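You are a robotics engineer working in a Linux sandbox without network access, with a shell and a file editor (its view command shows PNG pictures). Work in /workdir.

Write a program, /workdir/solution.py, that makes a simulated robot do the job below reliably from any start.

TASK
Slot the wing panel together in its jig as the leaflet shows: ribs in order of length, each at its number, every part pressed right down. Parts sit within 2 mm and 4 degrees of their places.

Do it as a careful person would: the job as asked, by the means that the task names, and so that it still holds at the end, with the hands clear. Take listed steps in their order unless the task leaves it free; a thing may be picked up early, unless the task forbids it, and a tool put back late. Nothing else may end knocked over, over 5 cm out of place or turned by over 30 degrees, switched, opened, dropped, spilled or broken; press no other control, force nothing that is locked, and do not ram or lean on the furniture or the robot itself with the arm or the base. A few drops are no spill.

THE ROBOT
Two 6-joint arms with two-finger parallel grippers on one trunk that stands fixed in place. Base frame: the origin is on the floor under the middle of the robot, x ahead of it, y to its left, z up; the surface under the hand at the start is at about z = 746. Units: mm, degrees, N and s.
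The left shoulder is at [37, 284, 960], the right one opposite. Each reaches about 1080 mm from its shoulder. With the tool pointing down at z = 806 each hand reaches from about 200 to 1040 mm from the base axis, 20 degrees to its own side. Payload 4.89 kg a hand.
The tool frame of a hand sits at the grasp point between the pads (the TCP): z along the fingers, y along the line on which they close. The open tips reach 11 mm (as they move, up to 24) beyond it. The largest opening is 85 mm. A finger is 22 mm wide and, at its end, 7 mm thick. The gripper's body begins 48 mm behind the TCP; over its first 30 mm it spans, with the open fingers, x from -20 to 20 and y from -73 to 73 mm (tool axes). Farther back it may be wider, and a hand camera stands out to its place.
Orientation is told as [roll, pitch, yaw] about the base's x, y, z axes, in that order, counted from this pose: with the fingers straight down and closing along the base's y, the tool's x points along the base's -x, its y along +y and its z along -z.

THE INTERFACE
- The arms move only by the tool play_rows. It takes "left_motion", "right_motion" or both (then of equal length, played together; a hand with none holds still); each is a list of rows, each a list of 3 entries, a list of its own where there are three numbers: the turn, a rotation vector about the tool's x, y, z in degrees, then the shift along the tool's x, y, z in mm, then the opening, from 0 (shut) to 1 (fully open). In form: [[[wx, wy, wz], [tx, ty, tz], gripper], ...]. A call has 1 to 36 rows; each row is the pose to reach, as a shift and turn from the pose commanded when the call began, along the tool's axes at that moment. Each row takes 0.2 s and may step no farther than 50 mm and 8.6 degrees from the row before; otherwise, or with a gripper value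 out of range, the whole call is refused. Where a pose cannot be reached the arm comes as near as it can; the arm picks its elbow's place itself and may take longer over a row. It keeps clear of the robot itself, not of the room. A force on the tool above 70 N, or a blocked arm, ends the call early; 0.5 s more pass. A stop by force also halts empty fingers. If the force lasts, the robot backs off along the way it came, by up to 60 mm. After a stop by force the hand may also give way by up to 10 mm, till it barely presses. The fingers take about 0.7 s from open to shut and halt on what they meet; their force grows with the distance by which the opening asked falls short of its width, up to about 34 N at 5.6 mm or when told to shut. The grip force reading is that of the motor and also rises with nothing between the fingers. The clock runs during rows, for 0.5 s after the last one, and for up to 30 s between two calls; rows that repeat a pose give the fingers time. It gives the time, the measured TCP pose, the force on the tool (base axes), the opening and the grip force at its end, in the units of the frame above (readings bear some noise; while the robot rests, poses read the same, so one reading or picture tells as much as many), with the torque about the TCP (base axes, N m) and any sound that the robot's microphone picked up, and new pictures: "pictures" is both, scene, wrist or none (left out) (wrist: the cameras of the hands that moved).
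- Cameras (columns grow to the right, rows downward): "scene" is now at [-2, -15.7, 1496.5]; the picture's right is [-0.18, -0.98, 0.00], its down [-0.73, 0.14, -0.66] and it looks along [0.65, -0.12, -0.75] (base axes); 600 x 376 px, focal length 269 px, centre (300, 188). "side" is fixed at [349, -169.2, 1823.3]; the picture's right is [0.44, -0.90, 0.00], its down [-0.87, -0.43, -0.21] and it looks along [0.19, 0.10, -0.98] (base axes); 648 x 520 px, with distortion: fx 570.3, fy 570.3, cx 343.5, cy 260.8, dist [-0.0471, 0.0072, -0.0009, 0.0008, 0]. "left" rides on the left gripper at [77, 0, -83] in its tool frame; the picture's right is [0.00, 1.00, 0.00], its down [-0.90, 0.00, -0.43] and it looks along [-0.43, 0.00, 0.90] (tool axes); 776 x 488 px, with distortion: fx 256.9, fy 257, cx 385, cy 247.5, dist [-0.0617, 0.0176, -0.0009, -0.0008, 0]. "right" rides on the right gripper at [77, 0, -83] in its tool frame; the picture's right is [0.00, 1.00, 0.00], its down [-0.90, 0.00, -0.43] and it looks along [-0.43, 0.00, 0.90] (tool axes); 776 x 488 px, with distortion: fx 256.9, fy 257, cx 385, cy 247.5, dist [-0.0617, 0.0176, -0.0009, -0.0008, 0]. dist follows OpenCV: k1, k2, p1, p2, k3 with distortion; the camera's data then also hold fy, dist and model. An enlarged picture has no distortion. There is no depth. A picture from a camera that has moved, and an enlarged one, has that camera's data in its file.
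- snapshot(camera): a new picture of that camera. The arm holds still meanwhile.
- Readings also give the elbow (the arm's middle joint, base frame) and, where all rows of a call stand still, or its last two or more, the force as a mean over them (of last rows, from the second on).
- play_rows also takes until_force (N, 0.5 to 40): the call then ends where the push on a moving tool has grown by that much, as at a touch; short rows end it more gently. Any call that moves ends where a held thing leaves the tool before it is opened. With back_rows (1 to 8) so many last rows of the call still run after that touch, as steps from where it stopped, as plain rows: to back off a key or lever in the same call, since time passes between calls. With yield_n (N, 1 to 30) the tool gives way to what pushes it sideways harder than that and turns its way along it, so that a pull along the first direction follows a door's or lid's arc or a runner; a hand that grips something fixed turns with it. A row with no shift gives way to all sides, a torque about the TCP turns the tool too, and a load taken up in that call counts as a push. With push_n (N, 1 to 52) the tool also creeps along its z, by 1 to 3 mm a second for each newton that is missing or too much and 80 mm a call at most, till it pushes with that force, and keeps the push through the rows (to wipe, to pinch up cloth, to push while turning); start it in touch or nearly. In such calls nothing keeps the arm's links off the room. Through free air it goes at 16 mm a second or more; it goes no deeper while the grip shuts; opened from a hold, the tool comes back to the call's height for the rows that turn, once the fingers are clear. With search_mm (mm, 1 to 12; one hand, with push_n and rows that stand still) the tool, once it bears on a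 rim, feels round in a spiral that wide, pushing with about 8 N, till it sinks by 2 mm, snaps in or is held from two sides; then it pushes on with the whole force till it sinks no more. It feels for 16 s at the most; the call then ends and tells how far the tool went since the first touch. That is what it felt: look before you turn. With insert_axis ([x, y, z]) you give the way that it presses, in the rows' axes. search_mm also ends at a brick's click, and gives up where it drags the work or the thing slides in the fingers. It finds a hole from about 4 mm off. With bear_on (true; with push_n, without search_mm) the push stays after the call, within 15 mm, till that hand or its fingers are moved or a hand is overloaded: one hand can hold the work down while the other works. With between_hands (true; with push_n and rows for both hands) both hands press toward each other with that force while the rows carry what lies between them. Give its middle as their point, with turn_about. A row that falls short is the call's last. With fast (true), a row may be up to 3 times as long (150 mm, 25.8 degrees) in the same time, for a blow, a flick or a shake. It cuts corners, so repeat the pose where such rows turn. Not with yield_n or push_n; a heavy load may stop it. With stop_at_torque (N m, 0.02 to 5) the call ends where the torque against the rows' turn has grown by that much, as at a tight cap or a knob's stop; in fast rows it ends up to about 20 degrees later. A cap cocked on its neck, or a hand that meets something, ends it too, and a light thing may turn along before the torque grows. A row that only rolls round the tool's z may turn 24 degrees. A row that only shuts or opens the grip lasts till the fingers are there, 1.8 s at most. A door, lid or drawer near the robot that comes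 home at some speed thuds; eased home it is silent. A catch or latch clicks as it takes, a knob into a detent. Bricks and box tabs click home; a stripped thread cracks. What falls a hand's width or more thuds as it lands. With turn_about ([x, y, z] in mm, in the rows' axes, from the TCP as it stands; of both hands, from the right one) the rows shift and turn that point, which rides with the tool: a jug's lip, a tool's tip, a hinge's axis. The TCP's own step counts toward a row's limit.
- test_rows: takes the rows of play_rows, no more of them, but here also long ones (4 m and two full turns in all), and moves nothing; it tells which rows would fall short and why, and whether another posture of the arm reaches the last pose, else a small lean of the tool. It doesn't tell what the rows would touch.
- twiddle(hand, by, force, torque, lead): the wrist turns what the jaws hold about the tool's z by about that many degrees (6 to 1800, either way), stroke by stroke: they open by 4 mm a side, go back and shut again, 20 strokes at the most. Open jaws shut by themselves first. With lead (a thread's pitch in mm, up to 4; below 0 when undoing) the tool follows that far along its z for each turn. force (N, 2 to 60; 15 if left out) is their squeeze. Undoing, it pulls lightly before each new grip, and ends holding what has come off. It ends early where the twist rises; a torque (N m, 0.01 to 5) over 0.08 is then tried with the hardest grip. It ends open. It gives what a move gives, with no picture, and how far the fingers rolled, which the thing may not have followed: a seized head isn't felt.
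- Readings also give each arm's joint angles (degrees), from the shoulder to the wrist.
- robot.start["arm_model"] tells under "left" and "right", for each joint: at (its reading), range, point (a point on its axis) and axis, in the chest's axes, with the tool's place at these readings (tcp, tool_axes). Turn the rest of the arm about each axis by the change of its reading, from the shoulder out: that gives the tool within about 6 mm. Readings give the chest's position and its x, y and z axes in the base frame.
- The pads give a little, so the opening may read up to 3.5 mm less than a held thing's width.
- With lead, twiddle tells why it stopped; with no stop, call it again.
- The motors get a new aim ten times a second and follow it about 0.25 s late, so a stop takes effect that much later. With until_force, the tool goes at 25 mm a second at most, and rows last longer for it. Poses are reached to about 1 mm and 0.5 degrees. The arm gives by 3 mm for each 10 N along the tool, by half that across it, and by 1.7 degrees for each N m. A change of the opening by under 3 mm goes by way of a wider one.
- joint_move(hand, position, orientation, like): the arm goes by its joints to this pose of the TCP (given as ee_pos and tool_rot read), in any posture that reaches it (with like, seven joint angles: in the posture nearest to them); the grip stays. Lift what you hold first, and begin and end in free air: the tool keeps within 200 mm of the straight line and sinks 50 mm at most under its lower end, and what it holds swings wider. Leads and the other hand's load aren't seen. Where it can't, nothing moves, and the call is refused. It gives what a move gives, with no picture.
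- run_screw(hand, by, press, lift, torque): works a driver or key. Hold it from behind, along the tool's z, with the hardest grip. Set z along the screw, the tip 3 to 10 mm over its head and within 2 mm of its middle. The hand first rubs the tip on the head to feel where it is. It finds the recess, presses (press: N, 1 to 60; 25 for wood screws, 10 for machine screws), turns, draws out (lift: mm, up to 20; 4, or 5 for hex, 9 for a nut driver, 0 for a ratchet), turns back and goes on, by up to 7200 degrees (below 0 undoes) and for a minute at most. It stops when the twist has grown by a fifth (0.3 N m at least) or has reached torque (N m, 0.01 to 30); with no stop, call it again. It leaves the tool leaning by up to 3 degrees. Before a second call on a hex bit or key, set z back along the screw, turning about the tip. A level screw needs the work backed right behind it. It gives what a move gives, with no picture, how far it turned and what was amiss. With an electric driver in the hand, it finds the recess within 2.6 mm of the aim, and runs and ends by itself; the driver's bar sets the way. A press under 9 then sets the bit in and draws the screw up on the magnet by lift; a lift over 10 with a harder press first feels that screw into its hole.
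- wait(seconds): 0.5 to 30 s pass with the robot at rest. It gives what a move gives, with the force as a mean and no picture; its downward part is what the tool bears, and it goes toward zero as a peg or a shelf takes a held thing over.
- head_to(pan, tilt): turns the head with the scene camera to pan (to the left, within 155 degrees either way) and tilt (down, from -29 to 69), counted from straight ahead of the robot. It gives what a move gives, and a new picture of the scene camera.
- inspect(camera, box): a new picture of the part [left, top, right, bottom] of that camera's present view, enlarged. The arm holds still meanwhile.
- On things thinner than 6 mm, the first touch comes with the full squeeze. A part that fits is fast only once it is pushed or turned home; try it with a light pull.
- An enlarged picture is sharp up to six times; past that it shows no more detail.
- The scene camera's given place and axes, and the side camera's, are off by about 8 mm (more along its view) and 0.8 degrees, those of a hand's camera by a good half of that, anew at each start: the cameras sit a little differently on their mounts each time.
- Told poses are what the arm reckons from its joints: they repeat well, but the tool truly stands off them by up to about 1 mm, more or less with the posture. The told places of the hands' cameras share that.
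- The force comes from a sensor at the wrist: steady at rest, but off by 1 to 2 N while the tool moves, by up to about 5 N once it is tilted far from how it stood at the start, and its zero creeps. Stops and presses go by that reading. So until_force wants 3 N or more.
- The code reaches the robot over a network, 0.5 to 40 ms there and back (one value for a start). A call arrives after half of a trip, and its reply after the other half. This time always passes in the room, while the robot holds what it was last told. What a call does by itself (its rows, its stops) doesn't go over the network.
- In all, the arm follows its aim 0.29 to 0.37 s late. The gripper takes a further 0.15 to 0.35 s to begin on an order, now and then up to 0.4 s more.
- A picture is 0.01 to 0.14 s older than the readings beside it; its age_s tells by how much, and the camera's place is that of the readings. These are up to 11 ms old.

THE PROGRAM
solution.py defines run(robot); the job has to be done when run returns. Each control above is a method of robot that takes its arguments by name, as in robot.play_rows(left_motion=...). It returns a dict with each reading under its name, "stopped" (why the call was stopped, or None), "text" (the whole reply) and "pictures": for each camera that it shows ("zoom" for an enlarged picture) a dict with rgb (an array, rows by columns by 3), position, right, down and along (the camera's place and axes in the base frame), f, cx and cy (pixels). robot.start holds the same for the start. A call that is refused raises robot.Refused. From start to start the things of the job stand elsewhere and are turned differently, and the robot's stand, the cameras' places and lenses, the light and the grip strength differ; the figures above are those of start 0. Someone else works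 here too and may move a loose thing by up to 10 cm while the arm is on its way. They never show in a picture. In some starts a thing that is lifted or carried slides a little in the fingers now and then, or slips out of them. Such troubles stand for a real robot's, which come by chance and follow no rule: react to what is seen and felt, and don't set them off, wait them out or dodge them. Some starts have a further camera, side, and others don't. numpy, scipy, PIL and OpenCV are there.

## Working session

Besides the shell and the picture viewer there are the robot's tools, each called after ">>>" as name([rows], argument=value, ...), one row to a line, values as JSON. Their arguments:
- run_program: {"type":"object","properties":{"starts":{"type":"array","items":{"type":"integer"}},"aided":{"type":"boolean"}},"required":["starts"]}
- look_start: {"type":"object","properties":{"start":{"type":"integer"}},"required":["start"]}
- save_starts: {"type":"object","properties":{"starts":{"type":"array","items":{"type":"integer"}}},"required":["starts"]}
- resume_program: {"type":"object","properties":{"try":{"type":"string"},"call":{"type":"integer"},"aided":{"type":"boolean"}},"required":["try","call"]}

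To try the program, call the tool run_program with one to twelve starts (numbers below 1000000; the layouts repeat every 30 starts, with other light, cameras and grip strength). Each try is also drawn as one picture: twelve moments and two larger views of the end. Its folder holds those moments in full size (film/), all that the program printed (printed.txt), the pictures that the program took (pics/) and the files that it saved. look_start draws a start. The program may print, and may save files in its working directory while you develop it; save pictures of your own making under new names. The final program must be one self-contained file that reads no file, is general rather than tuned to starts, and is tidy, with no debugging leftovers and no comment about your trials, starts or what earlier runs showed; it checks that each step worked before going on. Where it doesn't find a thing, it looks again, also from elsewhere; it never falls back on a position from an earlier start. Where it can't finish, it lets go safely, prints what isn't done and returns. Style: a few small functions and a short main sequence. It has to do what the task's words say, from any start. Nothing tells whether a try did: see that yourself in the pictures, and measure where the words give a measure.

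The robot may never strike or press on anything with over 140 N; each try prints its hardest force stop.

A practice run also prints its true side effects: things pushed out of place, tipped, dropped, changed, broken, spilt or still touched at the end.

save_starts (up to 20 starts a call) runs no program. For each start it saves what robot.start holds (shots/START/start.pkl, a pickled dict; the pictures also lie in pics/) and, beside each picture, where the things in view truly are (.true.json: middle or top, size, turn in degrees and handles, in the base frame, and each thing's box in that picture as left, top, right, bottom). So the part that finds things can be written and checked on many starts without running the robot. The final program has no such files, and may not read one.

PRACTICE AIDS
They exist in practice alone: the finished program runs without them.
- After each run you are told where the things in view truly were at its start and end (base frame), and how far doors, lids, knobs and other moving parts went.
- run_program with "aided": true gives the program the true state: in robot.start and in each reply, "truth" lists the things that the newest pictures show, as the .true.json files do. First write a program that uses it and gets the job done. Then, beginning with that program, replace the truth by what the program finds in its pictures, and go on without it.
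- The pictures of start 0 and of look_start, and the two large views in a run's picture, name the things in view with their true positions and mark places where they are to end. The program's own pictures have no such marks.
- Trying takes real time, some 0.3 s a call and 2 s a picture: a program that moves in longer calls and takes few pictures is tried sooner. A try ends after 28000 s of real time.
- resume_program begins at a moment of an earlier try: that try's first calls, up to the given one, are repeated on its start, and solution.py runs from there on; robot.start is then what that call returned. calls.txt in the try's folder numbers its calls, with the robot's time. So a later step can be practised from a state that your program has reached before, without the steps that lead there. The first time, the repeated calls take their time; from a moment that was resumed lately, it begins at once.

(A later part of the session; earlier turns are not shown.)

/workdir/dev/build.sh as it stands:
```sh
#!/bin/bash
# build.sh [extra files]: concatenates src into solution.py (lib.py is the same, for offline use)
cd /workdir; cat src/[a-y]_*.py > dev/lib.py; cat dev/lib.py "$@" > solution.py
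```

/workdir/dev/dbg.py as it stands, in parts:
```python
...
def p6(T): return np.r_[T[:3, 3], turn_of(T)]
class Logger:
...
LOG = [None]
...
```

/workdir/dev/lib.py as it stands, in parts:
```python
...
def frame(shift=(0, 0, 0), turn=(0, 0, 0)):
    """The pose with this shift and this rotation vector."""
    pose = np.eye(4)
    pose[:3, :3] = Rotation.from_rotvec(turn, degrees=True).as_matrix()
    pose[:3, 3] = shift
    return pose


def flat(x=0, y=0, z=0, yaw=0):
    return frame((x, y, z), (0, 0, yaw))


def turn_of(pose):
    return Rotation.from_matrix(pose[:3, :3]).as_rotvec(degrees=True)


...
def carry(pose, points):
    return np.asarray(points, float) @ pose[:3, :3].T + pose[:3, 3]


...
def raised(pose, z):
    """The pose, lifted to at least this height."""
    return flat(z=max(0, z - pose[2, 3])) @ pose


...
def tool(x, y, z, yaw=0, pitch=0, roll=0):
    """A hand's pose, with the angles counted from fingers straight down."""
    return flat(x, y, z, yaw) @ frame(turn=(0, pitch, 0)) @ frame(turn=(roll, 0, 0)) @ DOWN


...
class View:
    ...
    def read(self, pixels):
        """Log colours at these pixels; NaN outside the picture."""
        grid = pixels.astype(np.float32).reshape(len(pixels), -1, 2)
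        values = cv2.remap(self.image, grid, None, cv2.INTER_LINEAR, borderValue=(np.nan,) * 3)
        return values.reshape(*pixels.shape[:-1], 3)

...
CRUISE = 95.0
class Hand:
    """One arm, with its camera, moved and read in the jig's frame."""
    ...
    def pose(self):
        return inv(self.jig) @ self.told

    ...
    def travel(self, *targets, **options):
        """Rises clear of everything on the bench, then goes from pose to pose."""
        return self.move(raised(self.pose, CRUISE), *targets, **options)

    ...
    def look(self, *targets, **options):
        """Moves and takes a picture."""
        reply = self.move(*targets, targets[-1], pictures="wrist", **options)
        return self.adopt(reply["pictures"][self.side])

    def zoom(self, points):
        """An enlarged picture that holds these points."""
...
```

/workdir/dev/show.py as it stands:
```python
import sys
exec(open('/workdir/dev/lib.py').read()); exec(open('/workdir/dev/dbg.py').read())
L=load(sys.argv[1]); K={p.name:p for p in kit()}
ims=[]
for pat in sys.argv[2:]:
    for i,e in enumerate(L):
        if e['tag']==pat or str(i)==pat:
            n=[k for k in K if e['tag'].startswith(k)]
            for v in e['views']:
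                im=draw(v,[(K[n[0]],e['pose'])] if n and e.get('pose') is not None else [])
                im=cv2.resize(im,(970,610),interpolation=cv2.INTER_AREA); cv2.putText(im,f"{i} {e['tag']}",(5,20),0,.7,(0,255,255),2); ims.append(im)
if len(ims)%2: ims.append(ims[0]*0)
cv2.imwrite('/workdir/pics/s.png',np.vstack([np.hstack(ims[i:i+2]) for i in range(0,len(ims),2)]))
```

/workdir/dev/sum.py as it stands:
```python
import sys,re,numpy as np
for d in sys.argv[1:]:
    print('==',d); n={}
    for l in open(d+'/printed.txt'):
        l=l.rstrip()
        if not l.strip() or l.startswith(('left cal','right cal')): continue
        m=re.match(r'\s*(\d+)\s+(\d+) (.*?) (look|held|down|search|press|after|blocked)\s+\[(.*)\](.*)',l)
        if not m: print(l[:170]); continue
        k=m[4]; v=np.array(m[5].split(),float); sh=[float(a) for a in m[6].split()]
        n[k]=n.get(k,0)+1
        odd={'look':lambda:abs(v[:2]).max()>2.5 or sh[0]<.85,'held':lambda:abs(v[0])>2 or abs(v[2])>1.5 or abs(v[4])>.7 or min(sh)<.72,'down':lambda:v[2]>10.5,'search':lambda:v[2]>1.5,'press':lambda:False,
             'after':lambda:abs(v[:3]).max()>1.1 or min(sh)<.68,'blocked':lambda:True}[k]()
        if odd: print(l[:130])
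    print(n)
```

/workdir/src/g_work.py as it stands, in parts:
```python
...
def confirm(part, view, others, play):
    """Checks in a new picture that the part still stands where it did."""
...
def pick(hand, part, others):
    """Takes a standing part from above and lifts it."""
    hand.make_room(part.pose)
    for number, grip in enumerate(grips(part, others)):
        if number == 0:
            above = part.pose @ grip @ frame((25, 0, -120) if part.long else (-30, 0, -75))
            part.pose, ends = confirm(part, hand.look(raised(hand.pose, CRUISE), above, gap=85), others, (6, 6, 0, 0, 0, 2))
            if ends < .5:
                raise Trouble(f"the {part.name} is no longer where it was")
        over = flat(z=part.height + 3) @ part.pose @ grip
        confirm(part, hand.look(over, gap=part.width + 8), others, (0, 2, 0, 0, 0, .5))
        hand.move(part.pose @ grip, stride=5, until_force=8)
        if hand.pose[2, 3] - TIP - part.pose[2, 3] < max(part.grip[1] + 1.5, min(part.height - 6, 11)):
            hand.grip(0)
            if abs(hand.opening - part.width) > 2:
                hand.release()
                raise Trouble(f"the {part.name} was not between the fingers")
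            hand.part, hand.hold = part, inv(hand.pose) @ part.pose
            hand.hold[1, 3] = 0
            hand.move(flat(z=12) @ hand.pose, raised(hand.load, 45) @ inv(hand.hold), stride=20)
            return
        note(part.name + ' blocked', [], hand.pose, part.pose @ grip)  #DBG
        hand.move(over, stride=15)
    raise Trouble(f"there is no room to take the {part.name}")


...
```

View /workdir/pics/s.png

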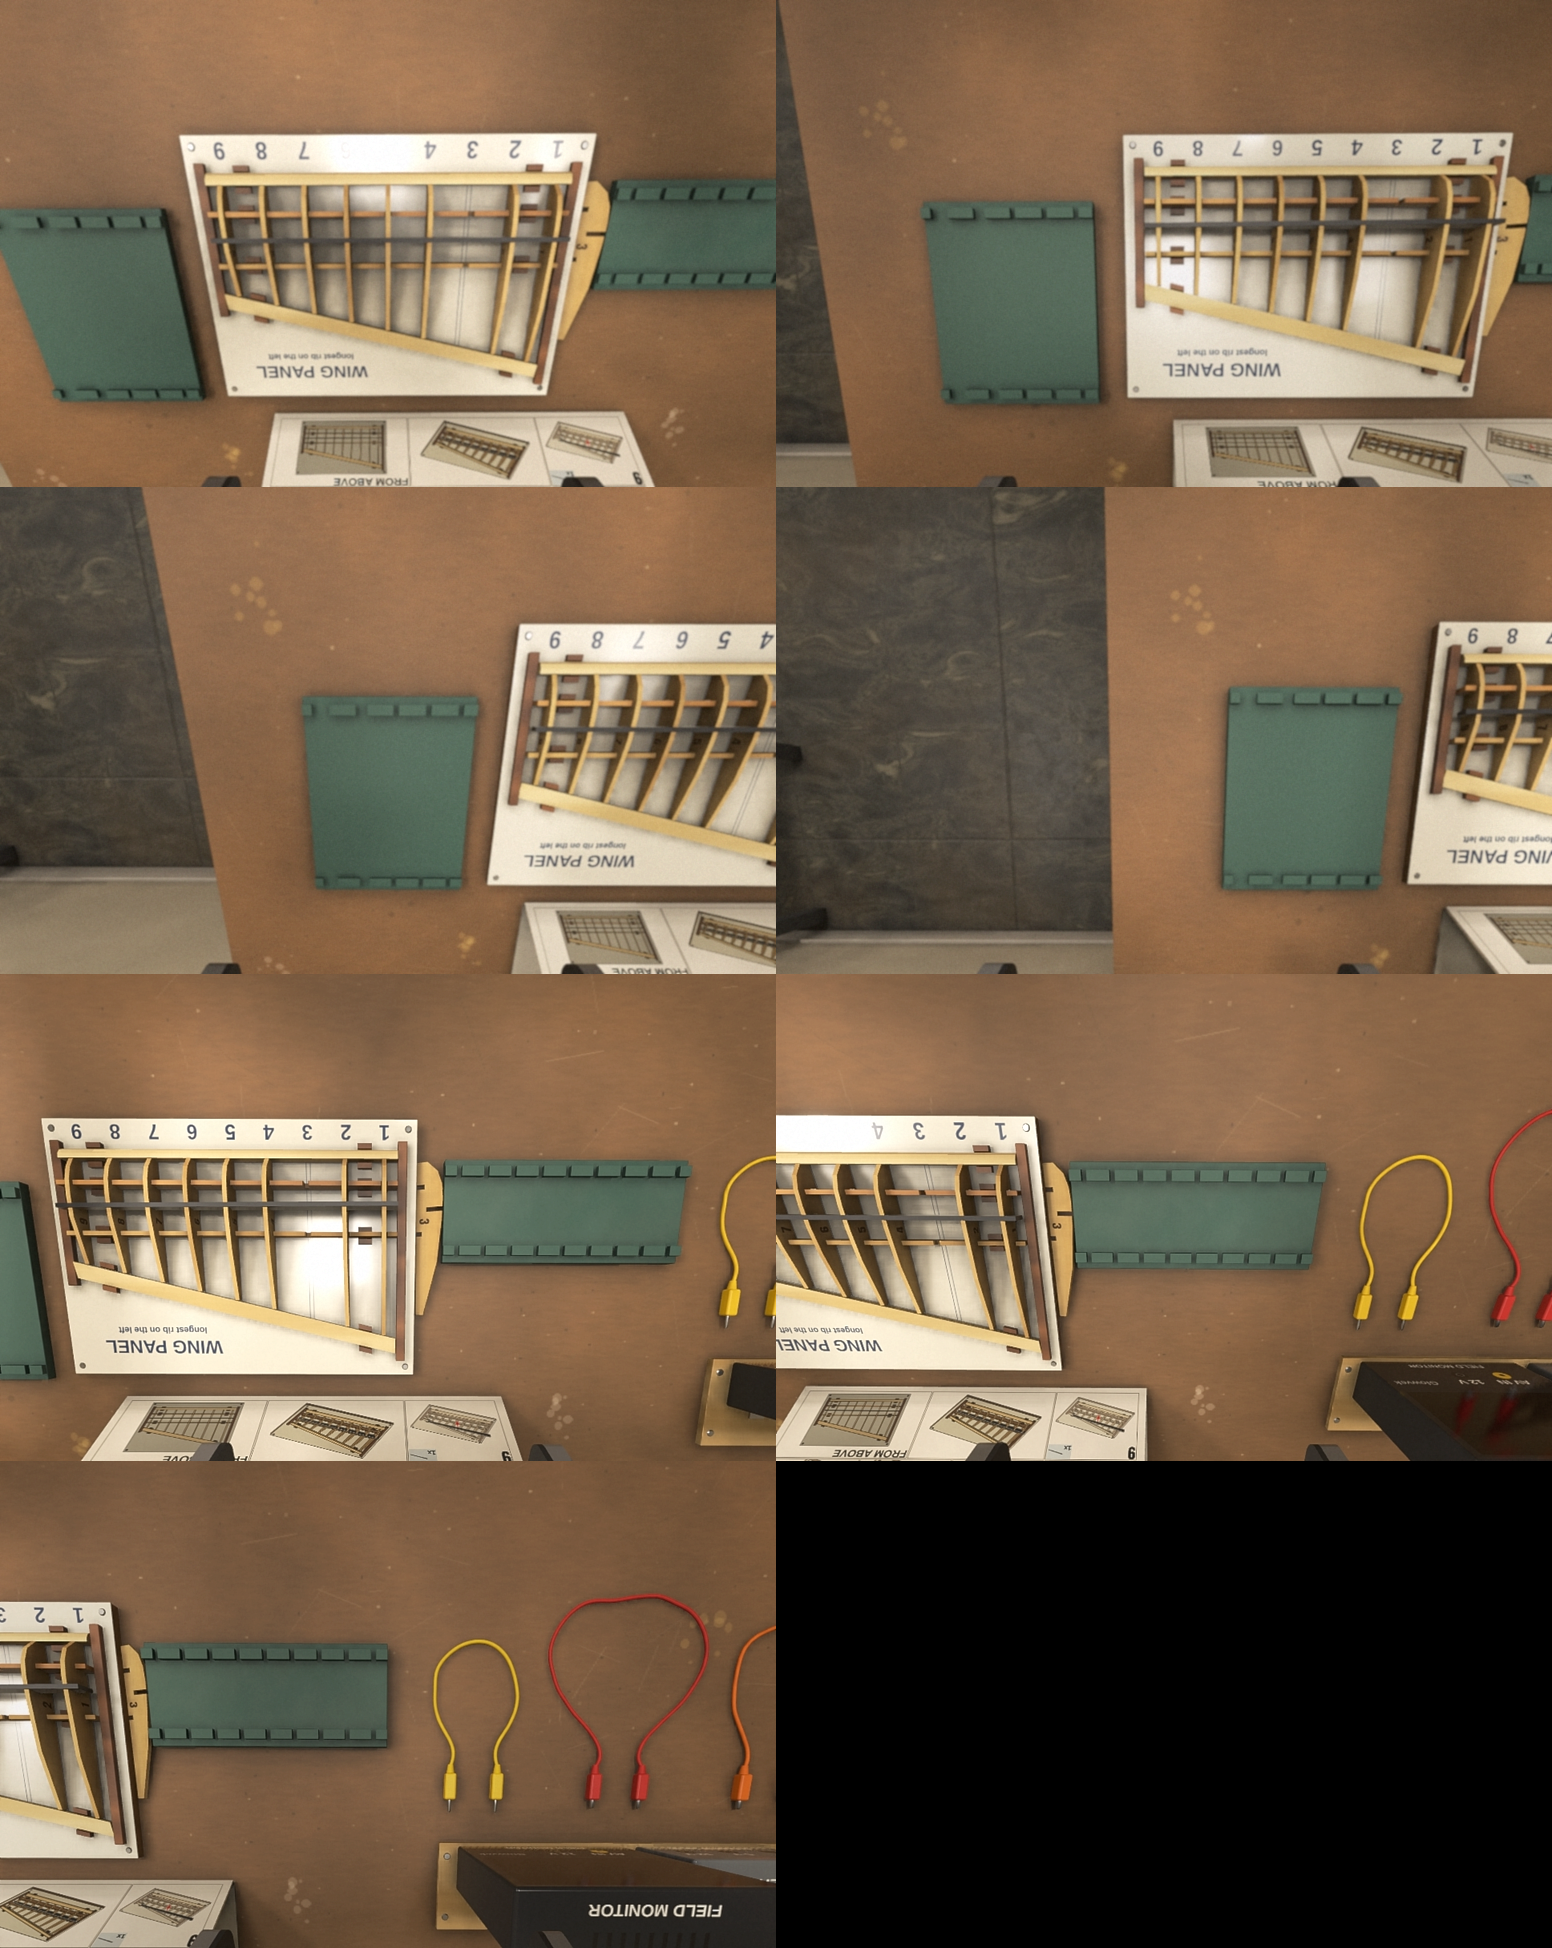

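```bash
cd /workdir; grep -n -B3 -A3 "TROUBLE 91" runs/019_start25/printed.txt | cut -c1-130; cd dev; python show.py ../runs/019_start25 "trailing edge look"
```

```text
23-  87   177 leading edge press     [ 0.1   0.23  0.41 -0.1   0.09  0.32]
24-  90   180 leading edge after     [ 0.11  0.22  0.43 -0.3  -0.    0.04] 0.97 0.88
25-  91   184 trailing edge look     [ 0.    0.86  0.    0.    0.   -0.01] 0.98 0.00
26:TROUBLE 91 the trailing edge is no longer where it was
27- 106   205 trailing edge look     [-0.6   1.06  0.    0.    0.    0.02] 0.97 0.75
28- 107   207 trailing edge look     [ 0.    0.03  0.    0.    0.   -0.02] 1.00 0.00
29- 114   219 trailing edge held     [ 0.29 -0.49 -0.79 -0.05  0.08  0.16] 1.00 0.90
```

View /workdir/pics/s.png

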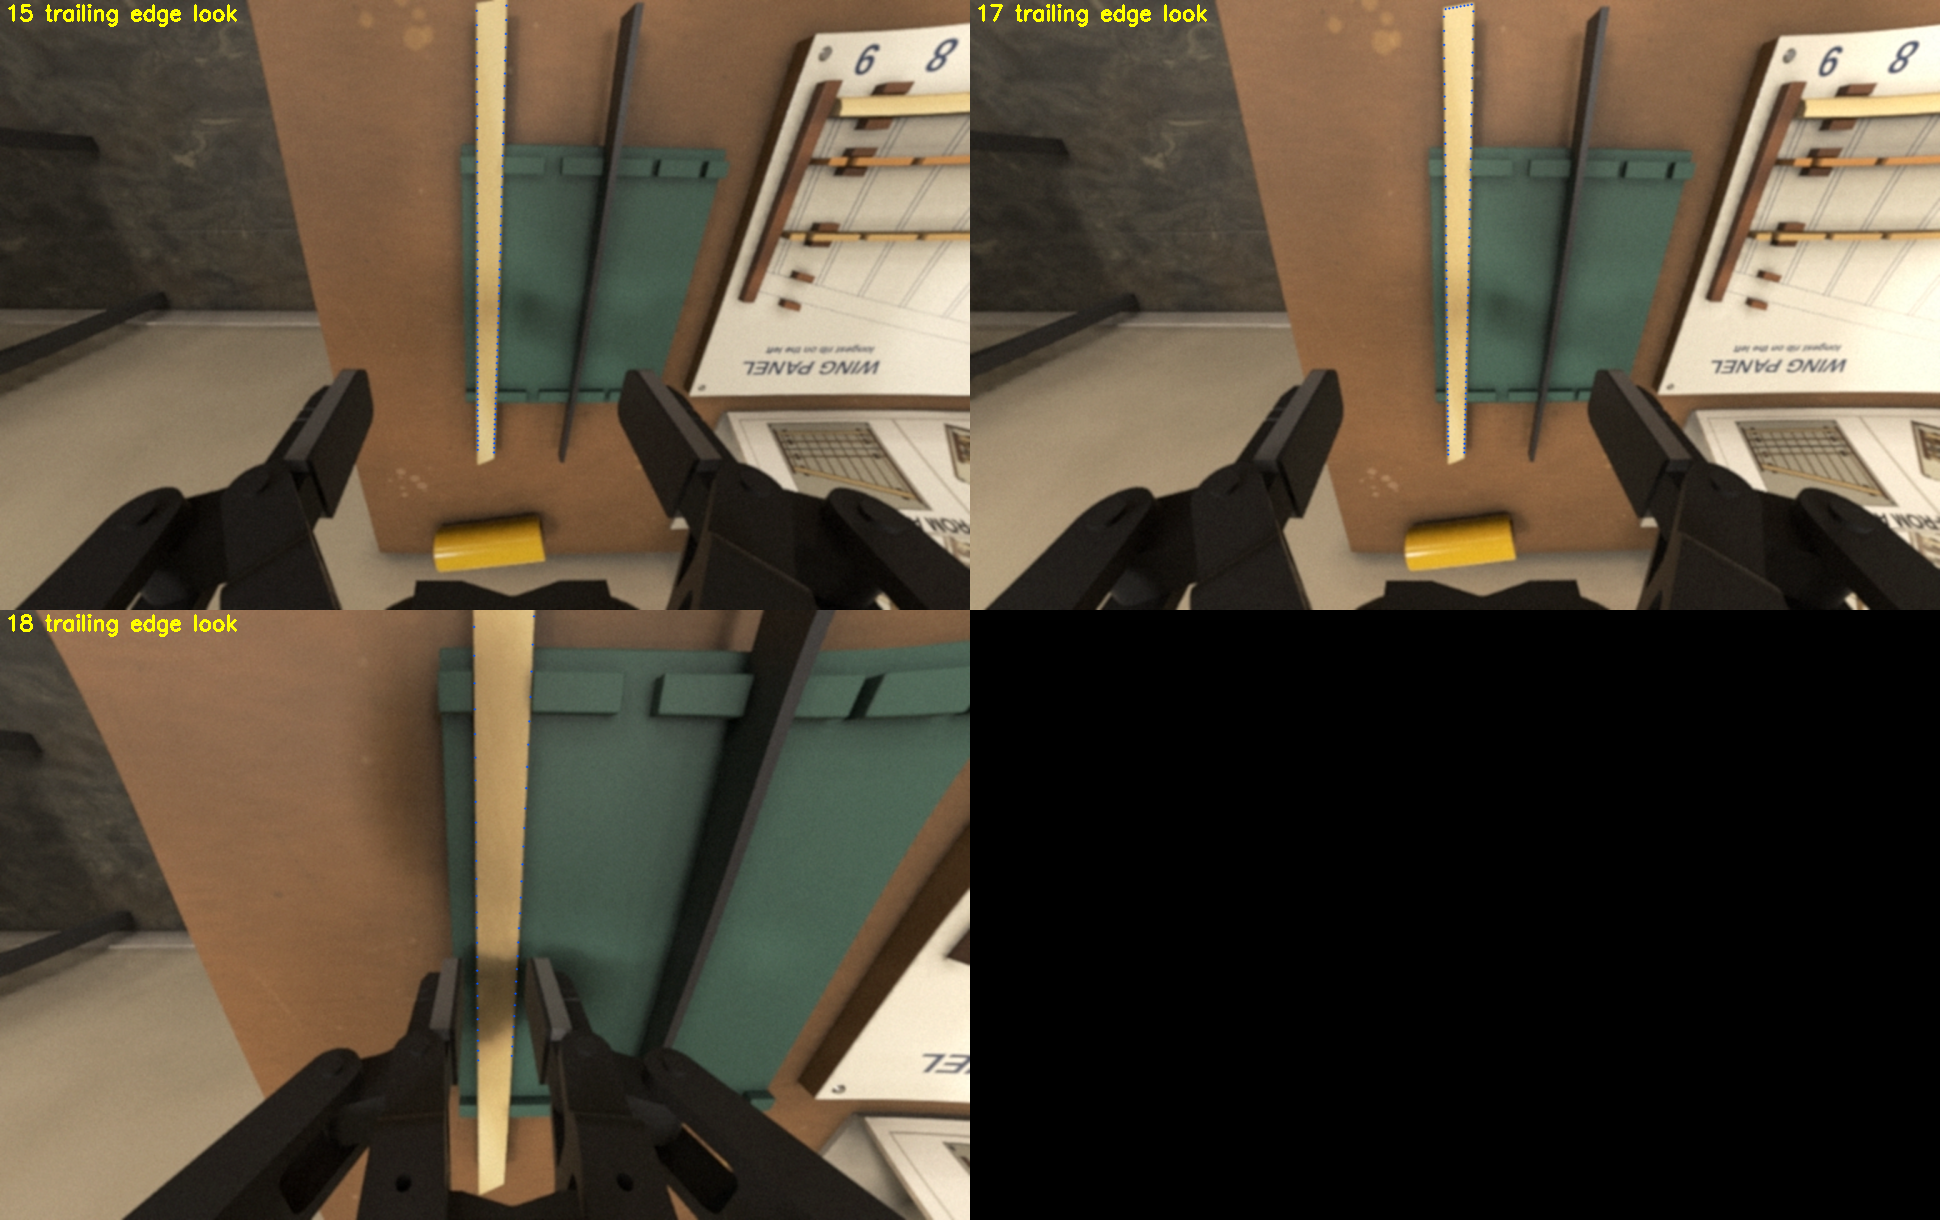

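```bash
cd /workdir && python - <<'EOF'
p='src/g_work.py'; s=open(p).read()
s=s.replace('''frame((25, 0, -120) if part.long else (-30, 0, -75))
            part.pose, ends = confirm(part, hand.look(raised(hand.pose, CRUISE), above, gap=85), others, (6, 6, 0, 0, 0, 2))
''','''frame((10, 0, -160) if part.long else (-30, 0, -75))
            hand.travel(above, above, gap=85)
            part.pose, ends = confirm(part, hand.zoom(carry(part.pose, part.points)), others, (6, 6, 0, 0, 0, 2))
''')
open(p,'w').write(s)
EOF
dev/build.sh dev/dbg.py dev/base3.py
```

```text
(no output)
```

>>> run_program(starts=[8,10,19,22,23,27,21,0], aided=true)

```text
start 8: the program ran to its end; ended at 574 s after 311 calls; force stops 0; side effects: none; picture: runs/020_start8/film.png
truly, at the start (base frame, mm): wing rib middle [609.0, 413.0, 766.0], turned -90.0 degrees; wing rib middle [591.0, 386.0, 764.0], turned -90.0 degrees; wing rib middle [622.0, 359.0, 767.0], turned -90.0 degrees; wing rib middle [600.0, 332.0, 765.0], turned -90.0 degrees; wing rib middle [586.0, 305.0, 763.0], turned -90.0 degrees; wing rib middle [613.0, 278.0, 766.0], turned -90.0 degrees; wing rib middle [595.0, 251.0, 764.0], turned -90.0 degrees; wing rib middle [618.0, 224.0, 767.0], turned -90.0 degrees; wing rib middle [604.0, 197.0, 765.0], turned -90.0 degrees; main spar middle [660.0, -262.0, 761.0], turned 0.0 degrees; rear spar middle [601.0, -470.0, 746.0], turned 177.0 degrees; top spar middle [660.0, -324.0, 762.0], turned 0.0 degrees; leading edge strip middle [660.0, -357.0, 758.0], turned 0.0 degrees; trailing edge strip middle [660.0, -396.0, 756.0], turned 0.0 degrees; leaflet middle [879.0, 42.0, 873.0], turned -86.0 degrees; yellow video lead middle [586.0, 519.0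, 743.0]
truly, at the end (base frame, mm): wing rib middle [612.0, 8.0, 765.0], turned -90.0 degrees; wing rib middle [594.0, -144.0, 764.0], turned -90.0 degrees; wing rib middle [626.0, 122.0, 767.0], turned -90.0 degrees; wing rib middle [603.0, -68.0, 765.0], turned -90.0 degrees; wing rib middle [590.0, -182.0, 763.0], turned -90.0 degrees; wing rib middle [617.0, 46.0, 766.0], turned -90.0 degrees; wing rib middle [599.0, -106.0, 764.0], turned -90.0 degrees; wing rib middle [622.0, 84.0, 767.0], turned -90.0 degrees; wing rib middle [608.0, -30.0, 765.0], turned -90.0 degrees; main spar middle [564.0, -30.0, 761.0], turned 90.0 degrees; rear spar middle [610.0, -30.0, 758.0], turned 90.0 degrees; top spar middle [586.0, -30.0, 773.0], turned -90.0 degrees; leading edge strip middle [535.0, -30.0, 758.0], turned -90.0 degrees; trailing edge strip middle [684.0, -30.0, 756.0], turned -103.0 degrees; yellow video lead middle [586.0, 519.0, 743.0]; yellow video plug middle [679.0, 495.0, 746.0], turned -90.0 degrees

start 10: the program ran to its end; ended at 644 s after 318 calls; force stops 0; side effects: none; picture: runs/020_start10/film.png
truly, at the start (base frame, mm): wing rib middle [609.0, 413.0, 766.0], turned -90.0 degrees; wing rib middle [591.0, 386.0, 764.0], turned -90.0 degrees; wing rib middle [622.0, 359.0, 767.0], turned -90.0 degrees; wing rib middle [600.0, 332.0, 765.0], turned -90.0 degrees; wing rib middle [586.0, 305.0, 763.0], turned -90.0 degrees; wing rib middle [613.0, 278.0, 766.0], turned -90.0 degrees; wing rib middle [595.0, 251.0, 764.0], turned -90.0 degrees; wing rib middle [618.0, 224.0, 767.0], turned -90.0 degrees; wing rib middle [604.0, 197.0, 765.0], turned -90.0 degrees; main spar middle [660.0, -262.0, 761.0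], turned 0.0 degrees; rear spar middle [593.0, -50.0, 758.0], turned 12.0 degrees; top spar middle [640.0, -324.0, 762.0], turned 0.0 degrees; leading edge strip middle [660.0, -357.0, 758.0], turned 0.0 degrees; trailing edge strip middle [660.0, -396.0, 756.0], turned 0.0 degrees; yellow video plug middle [679.0, 495.0, 746.0], turned -90.0 degrees; yellow video lead middle [586.0, 519.0, 743.0]
truly, at the end (base frame, mm): wing rib middle [612.0, 8.0, 765.0], turned -90.0 degrees; wing rib middle [594.0, -144.0, 764.0], turned -90.0 degrees; wing rib middle [626.0, 122.0, 767.0], turned -90.0 degrees; wing rib middle [603.0, -68.0, 765.0], turned -90.0 degrees; wing rib middle [590.0, -182.0, 763.0], turned -89.0 degrees; wing rib middle [617.0, 46.0, 766.0], turned -90.0 degrees; wing rib middle [599.0, -106.0, 764.0], turned -90.0 degrees; wing rib middle [622.0, 84.0, 767.0], turned -90.0 degrees; wing rib middle [608.0, -30.0, 765.0], turned -90.0 degrees; main spar middle [564.0, -30.0, 761.0], turned 90.0 degrees; rear spar middle [610.0, -30.0, 758.0], turned 90.0 degrees; top spar middle [586.0, -30.0, 773.0], turned -90.0 degrees; leading edge strip middle [535.0, -31.0, 758.0], turned -90.0 degrees; trailing edge strip middle [684.0, -31.0, 756.0], turned -103.0 degrees; yellow video lead middle [586.0, 519.0, 743.0]; yellow video plug middle [679.0, 495.0, 746.0], turned -90.0 degrees

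start 19: the program ran to its end; ended at 656 s after 323 calls; force stops 0; side effects: none; picture: runs/020_start19/film.png
truly, at the start (base frame, mm): wing rib middle [659.0, 413.0, 766.0], turned -90.0 degrees; wing rib middle [641.0, 386.0, 764.0], turned -90.0 degrees; wing rib middle [672.0, 359.0, 767.0], turned -90.0 degrees; wing rib middle [650.0, 332.0, 765.0], turned -90.0 degrees; wing rib middle [636.0, 305.0, 763.0], turned -90.0 degrees; wing rib middle [663.0, 278.0, 766.0], turned -90.0 degrees; wing rib middle [645.0, 251.0, 764.0], turned -90.0 degrees; wing rib middle [668.0, 224.0, 767.0], turned -90.0 degrees; wing rib middle [654.0, 197.0, 765.0], turned -90.0 degrees; main spar middle [710.0, -262.0, 761.0], turned 0.0 degrees; rear spar middle [685.0, -103.0, 758.0], turned -171.0 degrees; top spar middle [710.0, -324.0, 762.0], turned 0.0 degrees; leading edge strip middle [796.0, -465.0, 746.0], turned -172.0 degrees; trailing edge strip middle [710.0, -396.0, 756.0], turned 0.0 degrees; yellow video plug middle [729.0, 495.0, 746.0], turned -90.0 degrees; yellow video lead middle [636.0, 519.0, 743.0]
truly, at the end (base frame, mm): wing rib middle [662.0, 8.0, 765.0], turned -90.0 degrees; wing rib middle [645.0, -144.0, 764.0], turned -90.0 degrees; wing rib middle [675.0, 121.0, 767.0], turned -90.0 degrees; wing rib middle [653.0, -68.0, 765.0], turned -90.0 degrees; wing rib middle [640.0, -182.0, 763.0], turned -90.0 degrees; wing rib middle [667.0, 46.0, 766.0], turned -90.0 degrees; wing rib middle [649.0, -106.0, 764.0], turned -90.0 degrees; wing rib middle [671.0, 84.0, 767.0], turned -90.0 degrees; wing rib middle [658.0, -30.0, 765.0], turned -90.0 degrees; main spar middle [614.0, -30.0, 761.0], turned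 -90.0 degrees; rear spar middle [660.0, -31.0, 758.0], turned 90.0 degrees; top spar middle [636.0, -30.0, 773.0], turned -90.0 degrees; leading edge strip middle [585.0, -30.0, 758.0], turned -90.0 degrees; trailing edge strip middle [734.0, -31.0, 756.0], turned -103.0 degrees; yellow video lead middle [636.0, 519.0, 743.0]; yellow video plug middle [729.0, 495.0, 746.0], turned -90.0 degrees

start 22: the program ran to its end; ended at 597 s after 325 calls; force stops 0; side effects: none; picture: runs/020_start22/film.png
truly, at the start (base frame, mm): wing rib middle [609.0, 413.0, 766.0], turned -90.0 degrees; wing rib middle [591.0, 386.0, 764.0], turned -90.0 degrees; wing rib middle [622.0, 359.0, 767.0], turned -90.0 degrees; wing rib middle [600.0, 332.0, 765.0], turned -90.0 degrees; wing rib middle [586.0, 305.0, 763.0], turned -90.0 degrees; wing rib middle [613.0, 278.0, 766.0], turned -90.0 degrees; wing rib middle [595.0, 251.0, 764.0], turned -90.0 degrees; wing rib middle [618.0, 224.0, 767.0], turned -90.0 degrees; wing rib middle [604.0, 197.0, 765.0], turned -90.0 degrees; main spar middle [660.0, -262.0, 761.0], turned 0.0 degrees; rear spar middle [598.0, -50.0, 758.0], turned 51.0 degrees; top spar middle [670.0, -324.0, 762.0], turned 0.0 degrees; leading edge strip middle [660.0, -357.0, 758.0], turned 0.0 degrees; trailing edge strip middle [660.0, -396.0, 756.0], turned 0.0 degrees; leaflet middle [878.0, -16.0, 873.0], turned -90.0 degrees; yellow video lead middle [586.0, 519.0, 743.0]
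truly, at the end (base frame, mm): wing rib middle [612.0, 8.0, 765.0], turned -90.0 degrees; wing rib middle [594.0, -144.0, 764.0], turned -90.0 degrees; wing rib middle [626.0, 122.0, 767.0], turned -90.0 degrees; wing rib middle [603.0, -68.0, 765.0], turned -90.0 degrees; wing rib middle [590.0, -182.0, 763.0], turned -90.0 degrees; wing rib middle [617.0, 46.0, 766.0], turned -90.0 degrees; wing rib middle [599.0, -106.0, 764.0], turned -90.0 degrees; wing rib middle [621.0, 84.0, 767.0], turned -90.0 degrees; wing rib middle [608.0, -30.0, 765.0], turned -90.0 degrees; main spar middle [564.0, -30.0, 761.0], turned 90.0 degrees; rear spar middle [610.0, -30.0, 758.0], turned -90.0 degrees; top spar middle [586.0, -29.0, 773.0], turned -90.0 degrees; leading edge strip middle [535.0, -30.0, 758.0], turned -90.0 degrees; trailing edge strip middle [684.0, -30.0, 756.0], turned -103.0 degrees; yellow video lead middle [586.0, 519.0, 743.0]; yellow video plug middle [679.0, 495.0, 746.0], turned -90.0 degrees

start 23: the program ran to its end; ended at 590 s after 317 calls; force stops 0; side effects: none; picture: runs/020_start23/film.png
truly, at the start (base frame, mm): wing rib middle [659.0, 463.0, 766.0], turned -90.0 degrees; wing rib middle [641.0, 436.0, 764.0], turned -90.0 degrees; wing rib middle [672.0, 409.0, 767.0], turned -90.0 degrees; wing rib middle [650.0, 382.0, 765.0], turned -90.0 degrees; wing rib middle [636.0, 355.0, 763.0], turned -90.0 degrees; wing rib middle [683.0, 328.0, 766.0], turned -91.0 degrees; wing rib middle [645.0, 301.0, 764.0], turned -90.0 degrees; wing rib middle [668.0, 274.0, 767.0], turned -90.0 degrees; wing rib middle [654.0, 247.0, 765.0], turned -90.0 degrees; main spar middle [710.0, -212.0, 761.0], turned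 0.0 degrees; rear spar middle [710.0, -243.0, 758.0], turned 0.0 degrees; top spar middle [710.0, -274.0, 762.0], turned 0.0 degrees; leading edge strip middle [710.0, -307.0, 758.0], turned 0.0 degrees; trailing edge strip middle [710.0, -346.0, 756.0], turned 0.0 degrees; yellow video lead middle [636.0, 569.0, 743.0]; yellow video plug middle [729.0, 545.0, 746.0], turned -90.0 degrees
truly, at the end (base frame, mm): wing rib middle [663.0, 58.0, 765.0], turned -90.0 degrees; wing rib middle [645.0, -94.0, 763.0], turned -90.0 degrees; wing rib middle [677.0, 172.0, 767.0], turned -90.0 degrees; wing rib middle [654.0, -18.0, 765.0], turned -90.0 degrees; wing rib middle [640.0, -132.0, 763.0], turned -90.0 degrees; wing rib middle [667.0, 96.0, 766.0], turned -90.0 degrees; wing rib middle [649.0, -56.0, 764.0], turned -90.0 degrees; wing rib middle [672.0, 134.0, 767.0], turned -90.0 degrees; wing rib middle [658.0, 20.0, 765.0], turned -90.0 degrees; main spar middle [614.0, 20.0, 761.0], turned -90.0 degrees; rear spar middle [660.0, 20.0, 758.0], turned 90.0 degrees; top spar middle [637.0, 20.0, 773.0], turned -90.0 degrees; leading edge strip middle [585.0, 20.0, 758.0], turned -90.0 degrees; trailing edge strip middle [734.0, 19.0, 756.0], turned -103.0 degrees; yellow video lead middle [636.0, 569.0, 743.0]; yellow video plug middle [729.0, 545.0, 746.0], turned -90.0 degrees

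start 27: the program ran to its end; ended at 607 s after 320 calls; force stops 0; side effects: none; picture: runs/020_start27/film.png
truly, at the start (base frame, mm): wing rib middle [609.0, 413.0, 766.0], turned -90.0 degrees; wing rib middle [591.0, 386.0, 764.0], turned -90.0 degrees; wing rib middle [622.0, 359.0, 767.0], turned -90.0 degrees; wing rib middle [600.0, 332.0, 765.0], turned -90.0 degrees; wing rib middle [586.0, 305.0, 763.0], turned -90.0 degrees; wing rib middle [613.0, 278.0, 766.0], turned -90.0 degrees; wing rib middle [595.0, 251.0, 764.0], turned -90.0 degrees; wing rib middle [618.0, 224.0, 767.0], turned -90.0 degrees; wing rib middle [604.0, 197.0, 765.0], turned -90.0 degrees; main spar middle [660.0, -262.0, 761.0], turned 0.0 degrees; rear spar middle [589.0, -78.0, 758.0], turned 155.0 degrees; top spar middle [655.0, -235.0, 750.0], turned 0.0 degrees; leading edge strip middle [718.0, -481.0, 746.0], turned 10.0 degrees; trailing edge strip middle [660.0, -396.0, 756.0], turned 0.0 degrees; yellow video plug middle [679.0, 495.0, 746.0], turned -90.0 degrees; yellow video lead middle [586.0, 519.0, 743.0]
truly, at the end (base frame, mm): wing rib middle [613.0, 8.0, 765.0], turned -90.0 degrees; wing rib middle [595.0, -144.0, 764.0], turned -90.0 degrees; wing rib middle [626.0, 122.0, 767.0], turned -90.0 degrees; wing rib middle [604.0, -68.0, 765.0], turned -90.0 degrees; wing rib middle [590.0, -182.0, 763.0], turned -90.0 degrees; wing rib middle [617.0, 46.0, 766.0], turned -90.0 degrees; wing rib middle [599.0, -106.0, 764.0], turned -90.0 degrees; wing rib middle [622.0, 84.0, 767.0], turned -90.0 degrees; wing rib middle [608.0, -30.0, 765.0], turned -90.0 degrees; main spar middle [564.0, -30.0, 761.0], turned 90.0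 degrees; rear spar middle [610.0, -30.0, 758.0], turned 90.0 degrees; top spar middle [586.0, -30.0, 773.0], turned -90.0 degrees; leading edge strip middle [535.0, -30.0, 758.0], turned -90.0 degrees; trailing edge strip middle [684.0, -30.0, 756.0], turned -103.0 degrees; yellow video lead middle [586.0, 519.0, 743.0]; yellow video plug middle [679.0, 495.0, 746.0], turned -90.0 degrees

start 21: the program crashed; ended at 196 s after 102 calls; force stops 0; side effects: none; picture: runs/020_start21/film.png
truly, at the start (base frame, mm): wing rib middle [659.0, 313.0, 766.0], turned -90.0 degrees; wing rib middle [641.0, 286.0, 764.0], turned -90.0 degrees; wing rib middle [672.0, 259.0, 767.0], turned -90.0 degrees; wing rib middle [650.0, 232.0, 765.0], turned -90.0 degrees; wing rib middle [636.0, 205.0, 763.0], turned -90.0 degrees; wing rib middle [663.0, 178.0, 766.0], turned -90.0 degrees; wing rib middle [645.0, 151.0, 764.0], turned -90.0 degrees; wing rib middle [667.0, 124.0, 767.0], turned -90.0 degrees; wing rib middle [654.0, 97.0, 765.0], turned -90.0 degrees; main spar middle [710.0, -362.0, 761.0], turned 0.0 degrees; rear spar middle [710.0, -393.0, 758.0], turned 0.0 degrees; top spar middle [710.0, -424.0, 762.0], turned 0.0 degrees; leading edge strip middle [611.0, -206.0, 758.0], turned 174.0 degrees; trailing edge strip middle [710.0, -496.0, 756.0], turned 0.0 degrees; yellow video plug middle [729.0, 395.0, 746.0], turned -90.0 degrees; yellow video lead middle [636.0, 419.0, 743.0]
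truly, at the end (base frame, mm): wing rib middle [659.0, 313.0, 766.0], turned -90.0 degrees; wing rib middle [641.0, 286.0, 764.0], turned -90.0 degrees; wing rib middle [672.0, 259.0, 767.0], turned -90.0 degrees; wing rib middle [650.0, 232.0, 765.0], turned -90.0 degrees; wing rib middle [636.0, 205.0, 763.0], turned -90.0 degrees; wing rib middle [663.0, 178.0, 766.0], turned -90.0 degrees; wing rib middle [645.0, 151.0, 764.0], turned -90.0 degrees; wing rib middle [667.0, 124.0, 767.0], turned -90.0 degrees; wing rib middle [654.0, 97.0, 765.0], turned -90.0 degrees; main spar middle [710.0, -362.0, 761.0], turned 0.0 degrees; rear spar middle [710.0, -393.0, 758.0], turned 0.0 degrees; top spar middle [710.0, -424.0, 762.0], turned 0.0 degrees; leading edge strip middle [611.0, -206.0, 758.0], turned 174.0 degrees; trailing edge strip middle [710.0, -496.0, 756.0], turned 0.0 degrees; leaflet middle [930.0, -69.0, 873.0], turned -92.0 degrees; trim film roll middle [1015.0, -490.0, 762.0], turned -78.0 degrees
                                                                                                                                                                                                                                                                                                                                                                                                                                                                                                                                                                                                                                                                                                                                                                                                                                                                                                                                                                                                                                                                                                                                                                                                                                                                                                                                                                                                                   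                                                                                                                                                                
Traceback (most recent call last):
  File "solution.py", line 749, in run
    try: go(robot)
         ~~^^^^^^^
  File "solution.py", line 789, in go
    survey(L, R, parts, robot)
    ~~~~~~^^^^^^^^^^^^^^^^^^^^
  File "solution.py", line 757, in survey
    h.travel(post, post, gap=85); sv.append(h.enlarge([150, 0, 626, 300])); T.update(true_parts(robot.truth, R.jig))
    ~~~~~~~~^^^^^^^^^^^^^^^^^^^^
  File "solution.py", line 446, in travel
    return self.move(raised(self.pose, CRUISE), *targets, **options)
           ~~~~~~~~~^^^^^^^^^^^^^^^^^^^^^^^^^^^^^^^^^^^^^^^^^^^^^^^^
  File "solution.py", line 440, in move
    raise Trouble(f"the {self.side} arm did not get where it was sent")
<run_path>.Trouble: the left arm did not get where it was sent

start 0: the program crashed; ended at 192 s after 102 calls; force stops 0; side effects: none; picture: runs/020_start0/film.png
truly, at the start (base frame, mm): wing rib middle [608.0, 263.0, 766.0], turned -90.0 degrees; wing rib middle [590.0, 236.0, 764.0], turned -90.0 degrees; wing rib middle [622.0, 209.0, 767.0], turned -90.0 degrees; wing rib middle [599.0, 182.0, 765.0], turned -90.0 degrees; wing rib middle [586.0, 155.0, 763.0], turned -90.0 degrees; wing rib middle [613.0, 128.0, 766.0], turned -90.0 degrees; wing rib middle [595.0, 101.0, 764.0], turned -90.0 degrees; wing rib middle [617.0, 74.0, 767.0], turned -90.0 degrees; wing rib middle [604.0, 47.0, 765.0], turned -90.0 degrees; main spar middle [660.0, -412.0, 761.0], turned 0.0 degrees; rear spar middle [599.0, -203.0, 758.0], turned -34.0 degrees; top spar middle [660.0, -474.0, 762.0],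 turned 0.0 degrees; leading edge strip middle [660.0, -507.0, 758.0], turned 0.0 degrees; trailing edge strip middle [660.0, -546.0, 756.0], turned 0.0 degrees; yellow video plug middle [678.0, 345.0, 746.0], turned -90.0 degrees; yellow video lead middle [586.0, 370.0, 743.0]
truly, at the end (base frame, mm): wing rib middle [608.0, 263.0, 766.0], turned -90.0 degrees; wing rib middle [590.0, 236.0, 764.0], turned -90.0 degrees; wing rib middle [622.0, 209.0, 767.0], turned -90.0 degrees; wing rib middle [599.0, 182.0, 765.0], turned -90.0 degrees; wing rib middle [586.0, 155.0, 763.0], turned -90.0 degrees; wing rib middle [613.0, 128.0, 766.0], turned -90.0 degrees; wing rib middle [595.0, 101.0, 764.0], turned -90.0 degrees; wing rib middle [617.0, 74.0, 767.0], turned -90.0 degrees; wing rib middle [604.0, 47.0, 765.0], turned -90.0 degrees; main spar middle [660.0, -412.0, 761.0], turned 0.0 degrees; rear spar middle [599.0, -203.0, 758.0], turned -34.0 degrees; top spar middle [660.0, -474.0, 762.0], turned 0.0 degrees; leading edge strip middle [660.0, -507.0, 758.0], turned 0.0 degrees; trailing edge strip middle [660.0, -546.0, 756.0], turned 0.0 degrees; leaflet middle [883.0, -56.0, 873.0], turned -86.0 degrees; trim film roll middle [965.0, -540.0, 762.0], turned -78.0 degrees
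                                                                                                                                                                                                                                                                                                                                                                                                                                                                                                                                                                                                                                                                                                                                                                                                                                                                                                                                                                                                                                                                                                                                                                                                                                                                                                                                                                                                                                                                                                                                                                                   
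Traceback (most recent call last):
  File "solution.py", line 749, in run
    try: go(robot)
         ~~^^^^^^^
  File "solution.py", line 789, in go
    survey(L, R, parts, robot)
    ~~~~~~^^^^^^^^^^^^^^^^^^^^
  File "solution.py", line 757, in survey
    h.travel(post, post, gap=85); sv.append(h.enlarge([150, 0, 626, 300])); T.update(true_parts(robot.truth, R.jig))
    ~~~~~~~~^^^^^^^^^^^^^^^^^^^^
  File "solution.py", line 446, in travel
    return self.move(raised(self.pose, CRUISE), *targets, **options)
           ~~~~~~~~~^^^^^^^^^^^^^^^^^^^^^^^^^^^^^^^^^^^^^^^^^^^^^^^^
  File "solution.py", line 440, in move
    raise Trouble(f"the {self.side} arm did not get where it was sent")
<run_path>.Trouble: the left arm did not get where it was sent
```

```bash
cd /workdir; python dev/sum.py runs/020* | cut -c1-140 | grep -v "^JIG"; sed -n 18,34p runs/020_start0/calls.txt | cut -c1-260
```

```text
== runs/020_start0
TROUBLE 22 the left arm did not get where it was sent
TROUBLE 32 the left arm did not get where it was sent
TROUBLE 42 the left arm did not get where it was sent
TROUBLE 52 the left arm did not get where it was sent
TROUBLE 62 the left arm did not get where it was sent
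TROUBLE 72 the left arm did not get where it was sent
TROUBLE 82 the left arm did not get where it was sent
TROUBLE 92 the left arm did not get where it was sent
Traceback (most recent call last):
  File "solution.py", line 749, in run
    try: go(robot)
         ~~^^^^^^^
  File "solution.py", line 789, in go
    survey(L, R, parts, robot)
    ~~~~~~^^^^^^^^^^^^^^^^^^^^
  File "solution.py", line 757, in survey
    h.travel(post, post, gap=85); sv.append(h.enlarge([150, 0, 626, 300])); T.update(true_parts(robot.truth, R.jig))
    ~~~~~~~~^^^^^^^^^^^^^^^^^^^^
  File "solution.py", line 446, in travel
    return self.move(raised(self.pose, CRUISE), *targets, **options)
           ~~~~~~~~~^^^^^^^^^^^^^^^^^^^^^^^^^^^^^^^^^^^^^^^^^^^^^^^^
  File "solution.py", line 440, in move
    raise Trouble(f"the {self.side} arm did not get where it was sent")
<run_path>.Trouble: the left arm did not get where it was sent
{}
== runs/020_start10
 221   441 rib 6 search           [-0.12 -0.84  5.5   0.05 -0.39  0.48]
 238   477 rib 7 held             [-0.12 -0.88 -0.07  0.25  0.3   0.32] 0.68 0.90
END []
{'look': 30, 'held': 14, 'down': 15, 'press': 14, 'after': 14, 'search': 7}
== runs/020_start19
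END []
{'look': 30, 'held': 14, 'down': 14, 'search': 6, 'press': 14, 'after': 14}
== runs/020_start21
TROUBLE 22 the left arm did not get where it was sent
TROUBLE 32 the left arm did not get where it was sent
TROUBLE 42 the left arm did not get where it was sent
TROUBLE 52 the left arm did not get where it was sent
TROUBLE 62 the left arm did not get where it was sent
TROUBLE 72 the left arm did not get where it was sent
TROUBLE 82 the left arm did not get where it was sent
TROUBLE 92 the left arm did not get where it was sent
Traceback (most recent call last):
  File "solution.py", line 749, in run
    try: go(robot)
         ~~^^^^^^^
  File "solution.py", line 789, in go
    survey(L, R, parts, robot)
    ~~~~~~^^^^^^^^^^^^^^^^^^^^
  File "solution.py", line 757, in survey
    h.travel(post, post, gap=85); sv.append(h.enlarge([150, 0, 626, 300])); T.update(true_parts(robot.truth, R.jig))
    ~~~~~~~~^^^^^^^^^^^^^^^^^^^^
  File "solution.py", line 446, in travel
    return self.move(raised(self.pose, CRUISE), *targets, **options)
           ~~~~~~~~~^^^^^^^^^^^^^^^^^^^^^^^^^^^^^^^^^^^^^^^^^^^^^^^^
  File "solution.py", line 440, in move
    raise Trouble(f"the {self.side} arm did not get where it was sent")
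<run_path>.Trouble: the left arm did not get where it was sent
{}
== runs/020_start22
 131   259 rib 1 search           [ 1.08 -0.11  6.07 -0.05 -0.42  0.54]
 243   454 rib 7 held             [ 0.26 -0.7  -0.2   0.15  1.23  0.26] 0.69 0.93
 247   458 rib 7 down             [ 0.58  0.51 15.38  0.25  0.23  0.28]
END []
{'look': 30, 'held': 14, 'down': 15, 'press': 14, 'after': 14, 'search': 7}
== runs/020_start23
 277   511 rib 9 after            [ 0.15 -0.16  0.19 -0.25  0.52  0.16] 0.81 0.66
 281   521 top spar look          [-0.    0.4   0.    0.    0.    0.08] 0.84 0.00
 292   539 top spar down          [-0.23  0.42 10.87 -0.   -0.03 -0.27]
END []
{'look': 28, 'held': 14, 'down': 14, 'press': 14, 'after': 14, 'search': 8}
== runs/020_start27
END []
{'look': 30, 'held': 14, 'down': 14, 'search': 5, 'press': 14, 'after': 14}
== runs/020_start8
  75   142 leading edge held      [-0.52  1.01 -1.7  -0.5   0.34  0.13] 1.00 1.00
 227   423 rib 7 held             [-0.07 -0.2  -2.   -0.15  0.97  0.11] 0.70 0.86
 247   461 rib 8 held             [ 0.89 -0.56 -1.1   0.1   0.94  0.04] 0.75 0.86
 284   535 top spar held          [-0.69  0.72 -3.99 -0.25 -0.1  -0.01] 0.98 0.94
END []
{'look': 28, 'held': 14, 'down': 14, 'press': 14, 'after': 14, 'search': 5}
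18 54.8 s play_rows
19 54.8 s inspect
20 57.1 s play_rows
21 57.1 s inspect
22 60.2 s play_rows
23 63.3 s play_rows
24 66.9 s play_rows
25 66.9 s inspect
26 69.2 s play_rows
27 69.2 s inspect
28 71.5 s play_rows
29 71.5 s inspect
30 73.8 s play_rows
31 73.8 s inspect
32 76.8 s play_rows
33 79.8 s play_rows
34 83.4 s play_rows
```

```bash
cd /workdir && head -4 runs/020_start0/printed.txt | cut -c1-150; cat > dev/x1.py <<'EOF'
def run(robot):
    robot = LOG[0] = Logger(robot)
    J = flat(540, -180, 752)
    r = robot.wait(seconds=.5); robot.start = r
    L, R = Hand(robot, 'left', J), Hand(robot, 'right', J)
    L.other, R.other = R, L
    print(L.pose[:3, 3], R.pose[:3, 3], r['left_joint angles'], r['left_elbow'])
    for post in (tool(190, 150, 330, 0, 15), tool(190, 150, 280, 0, 15), tool(95, 150, 345), tool(190, 200, 330, 0, 15), tool(190, 300, 330, 0, 15)):
        d = inv(L.pose) @ post
        print(post[:3, 3], robot.test_rows(left_motion=[[turn_of(d).tolist(), d[:3, 3].tolist(), 1]])['text'][:400])
    try: L.travel(tool(190, 150, 330, 0, 15))
    except Trouble as e: print(e)
    print(p6(inv(tool(190, 150, 330, 0, 15)) @ L.pose), robot.last['text'][:900])
EOF
dev/build.sh dev/dbg.py dev/x1.py
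```

```text
right cal [ 539.52 -179.38  751.79] 0.13 [-2.65 -2.47 -0.71] [-0.61 -0.11 -0.26] 0.87
left cal [ 540.29 -180.7   752.97] -0.05 [ 5.32 -2.25 -2.07] [-0.15 -0.27 -0.2 ] 0.86
JIG [539.52, -179.38, 751.79] 0.131 [540.29, -180.7, 752.97] -0.046
TROUBLE 22 the left arm did not get where it was sent
```

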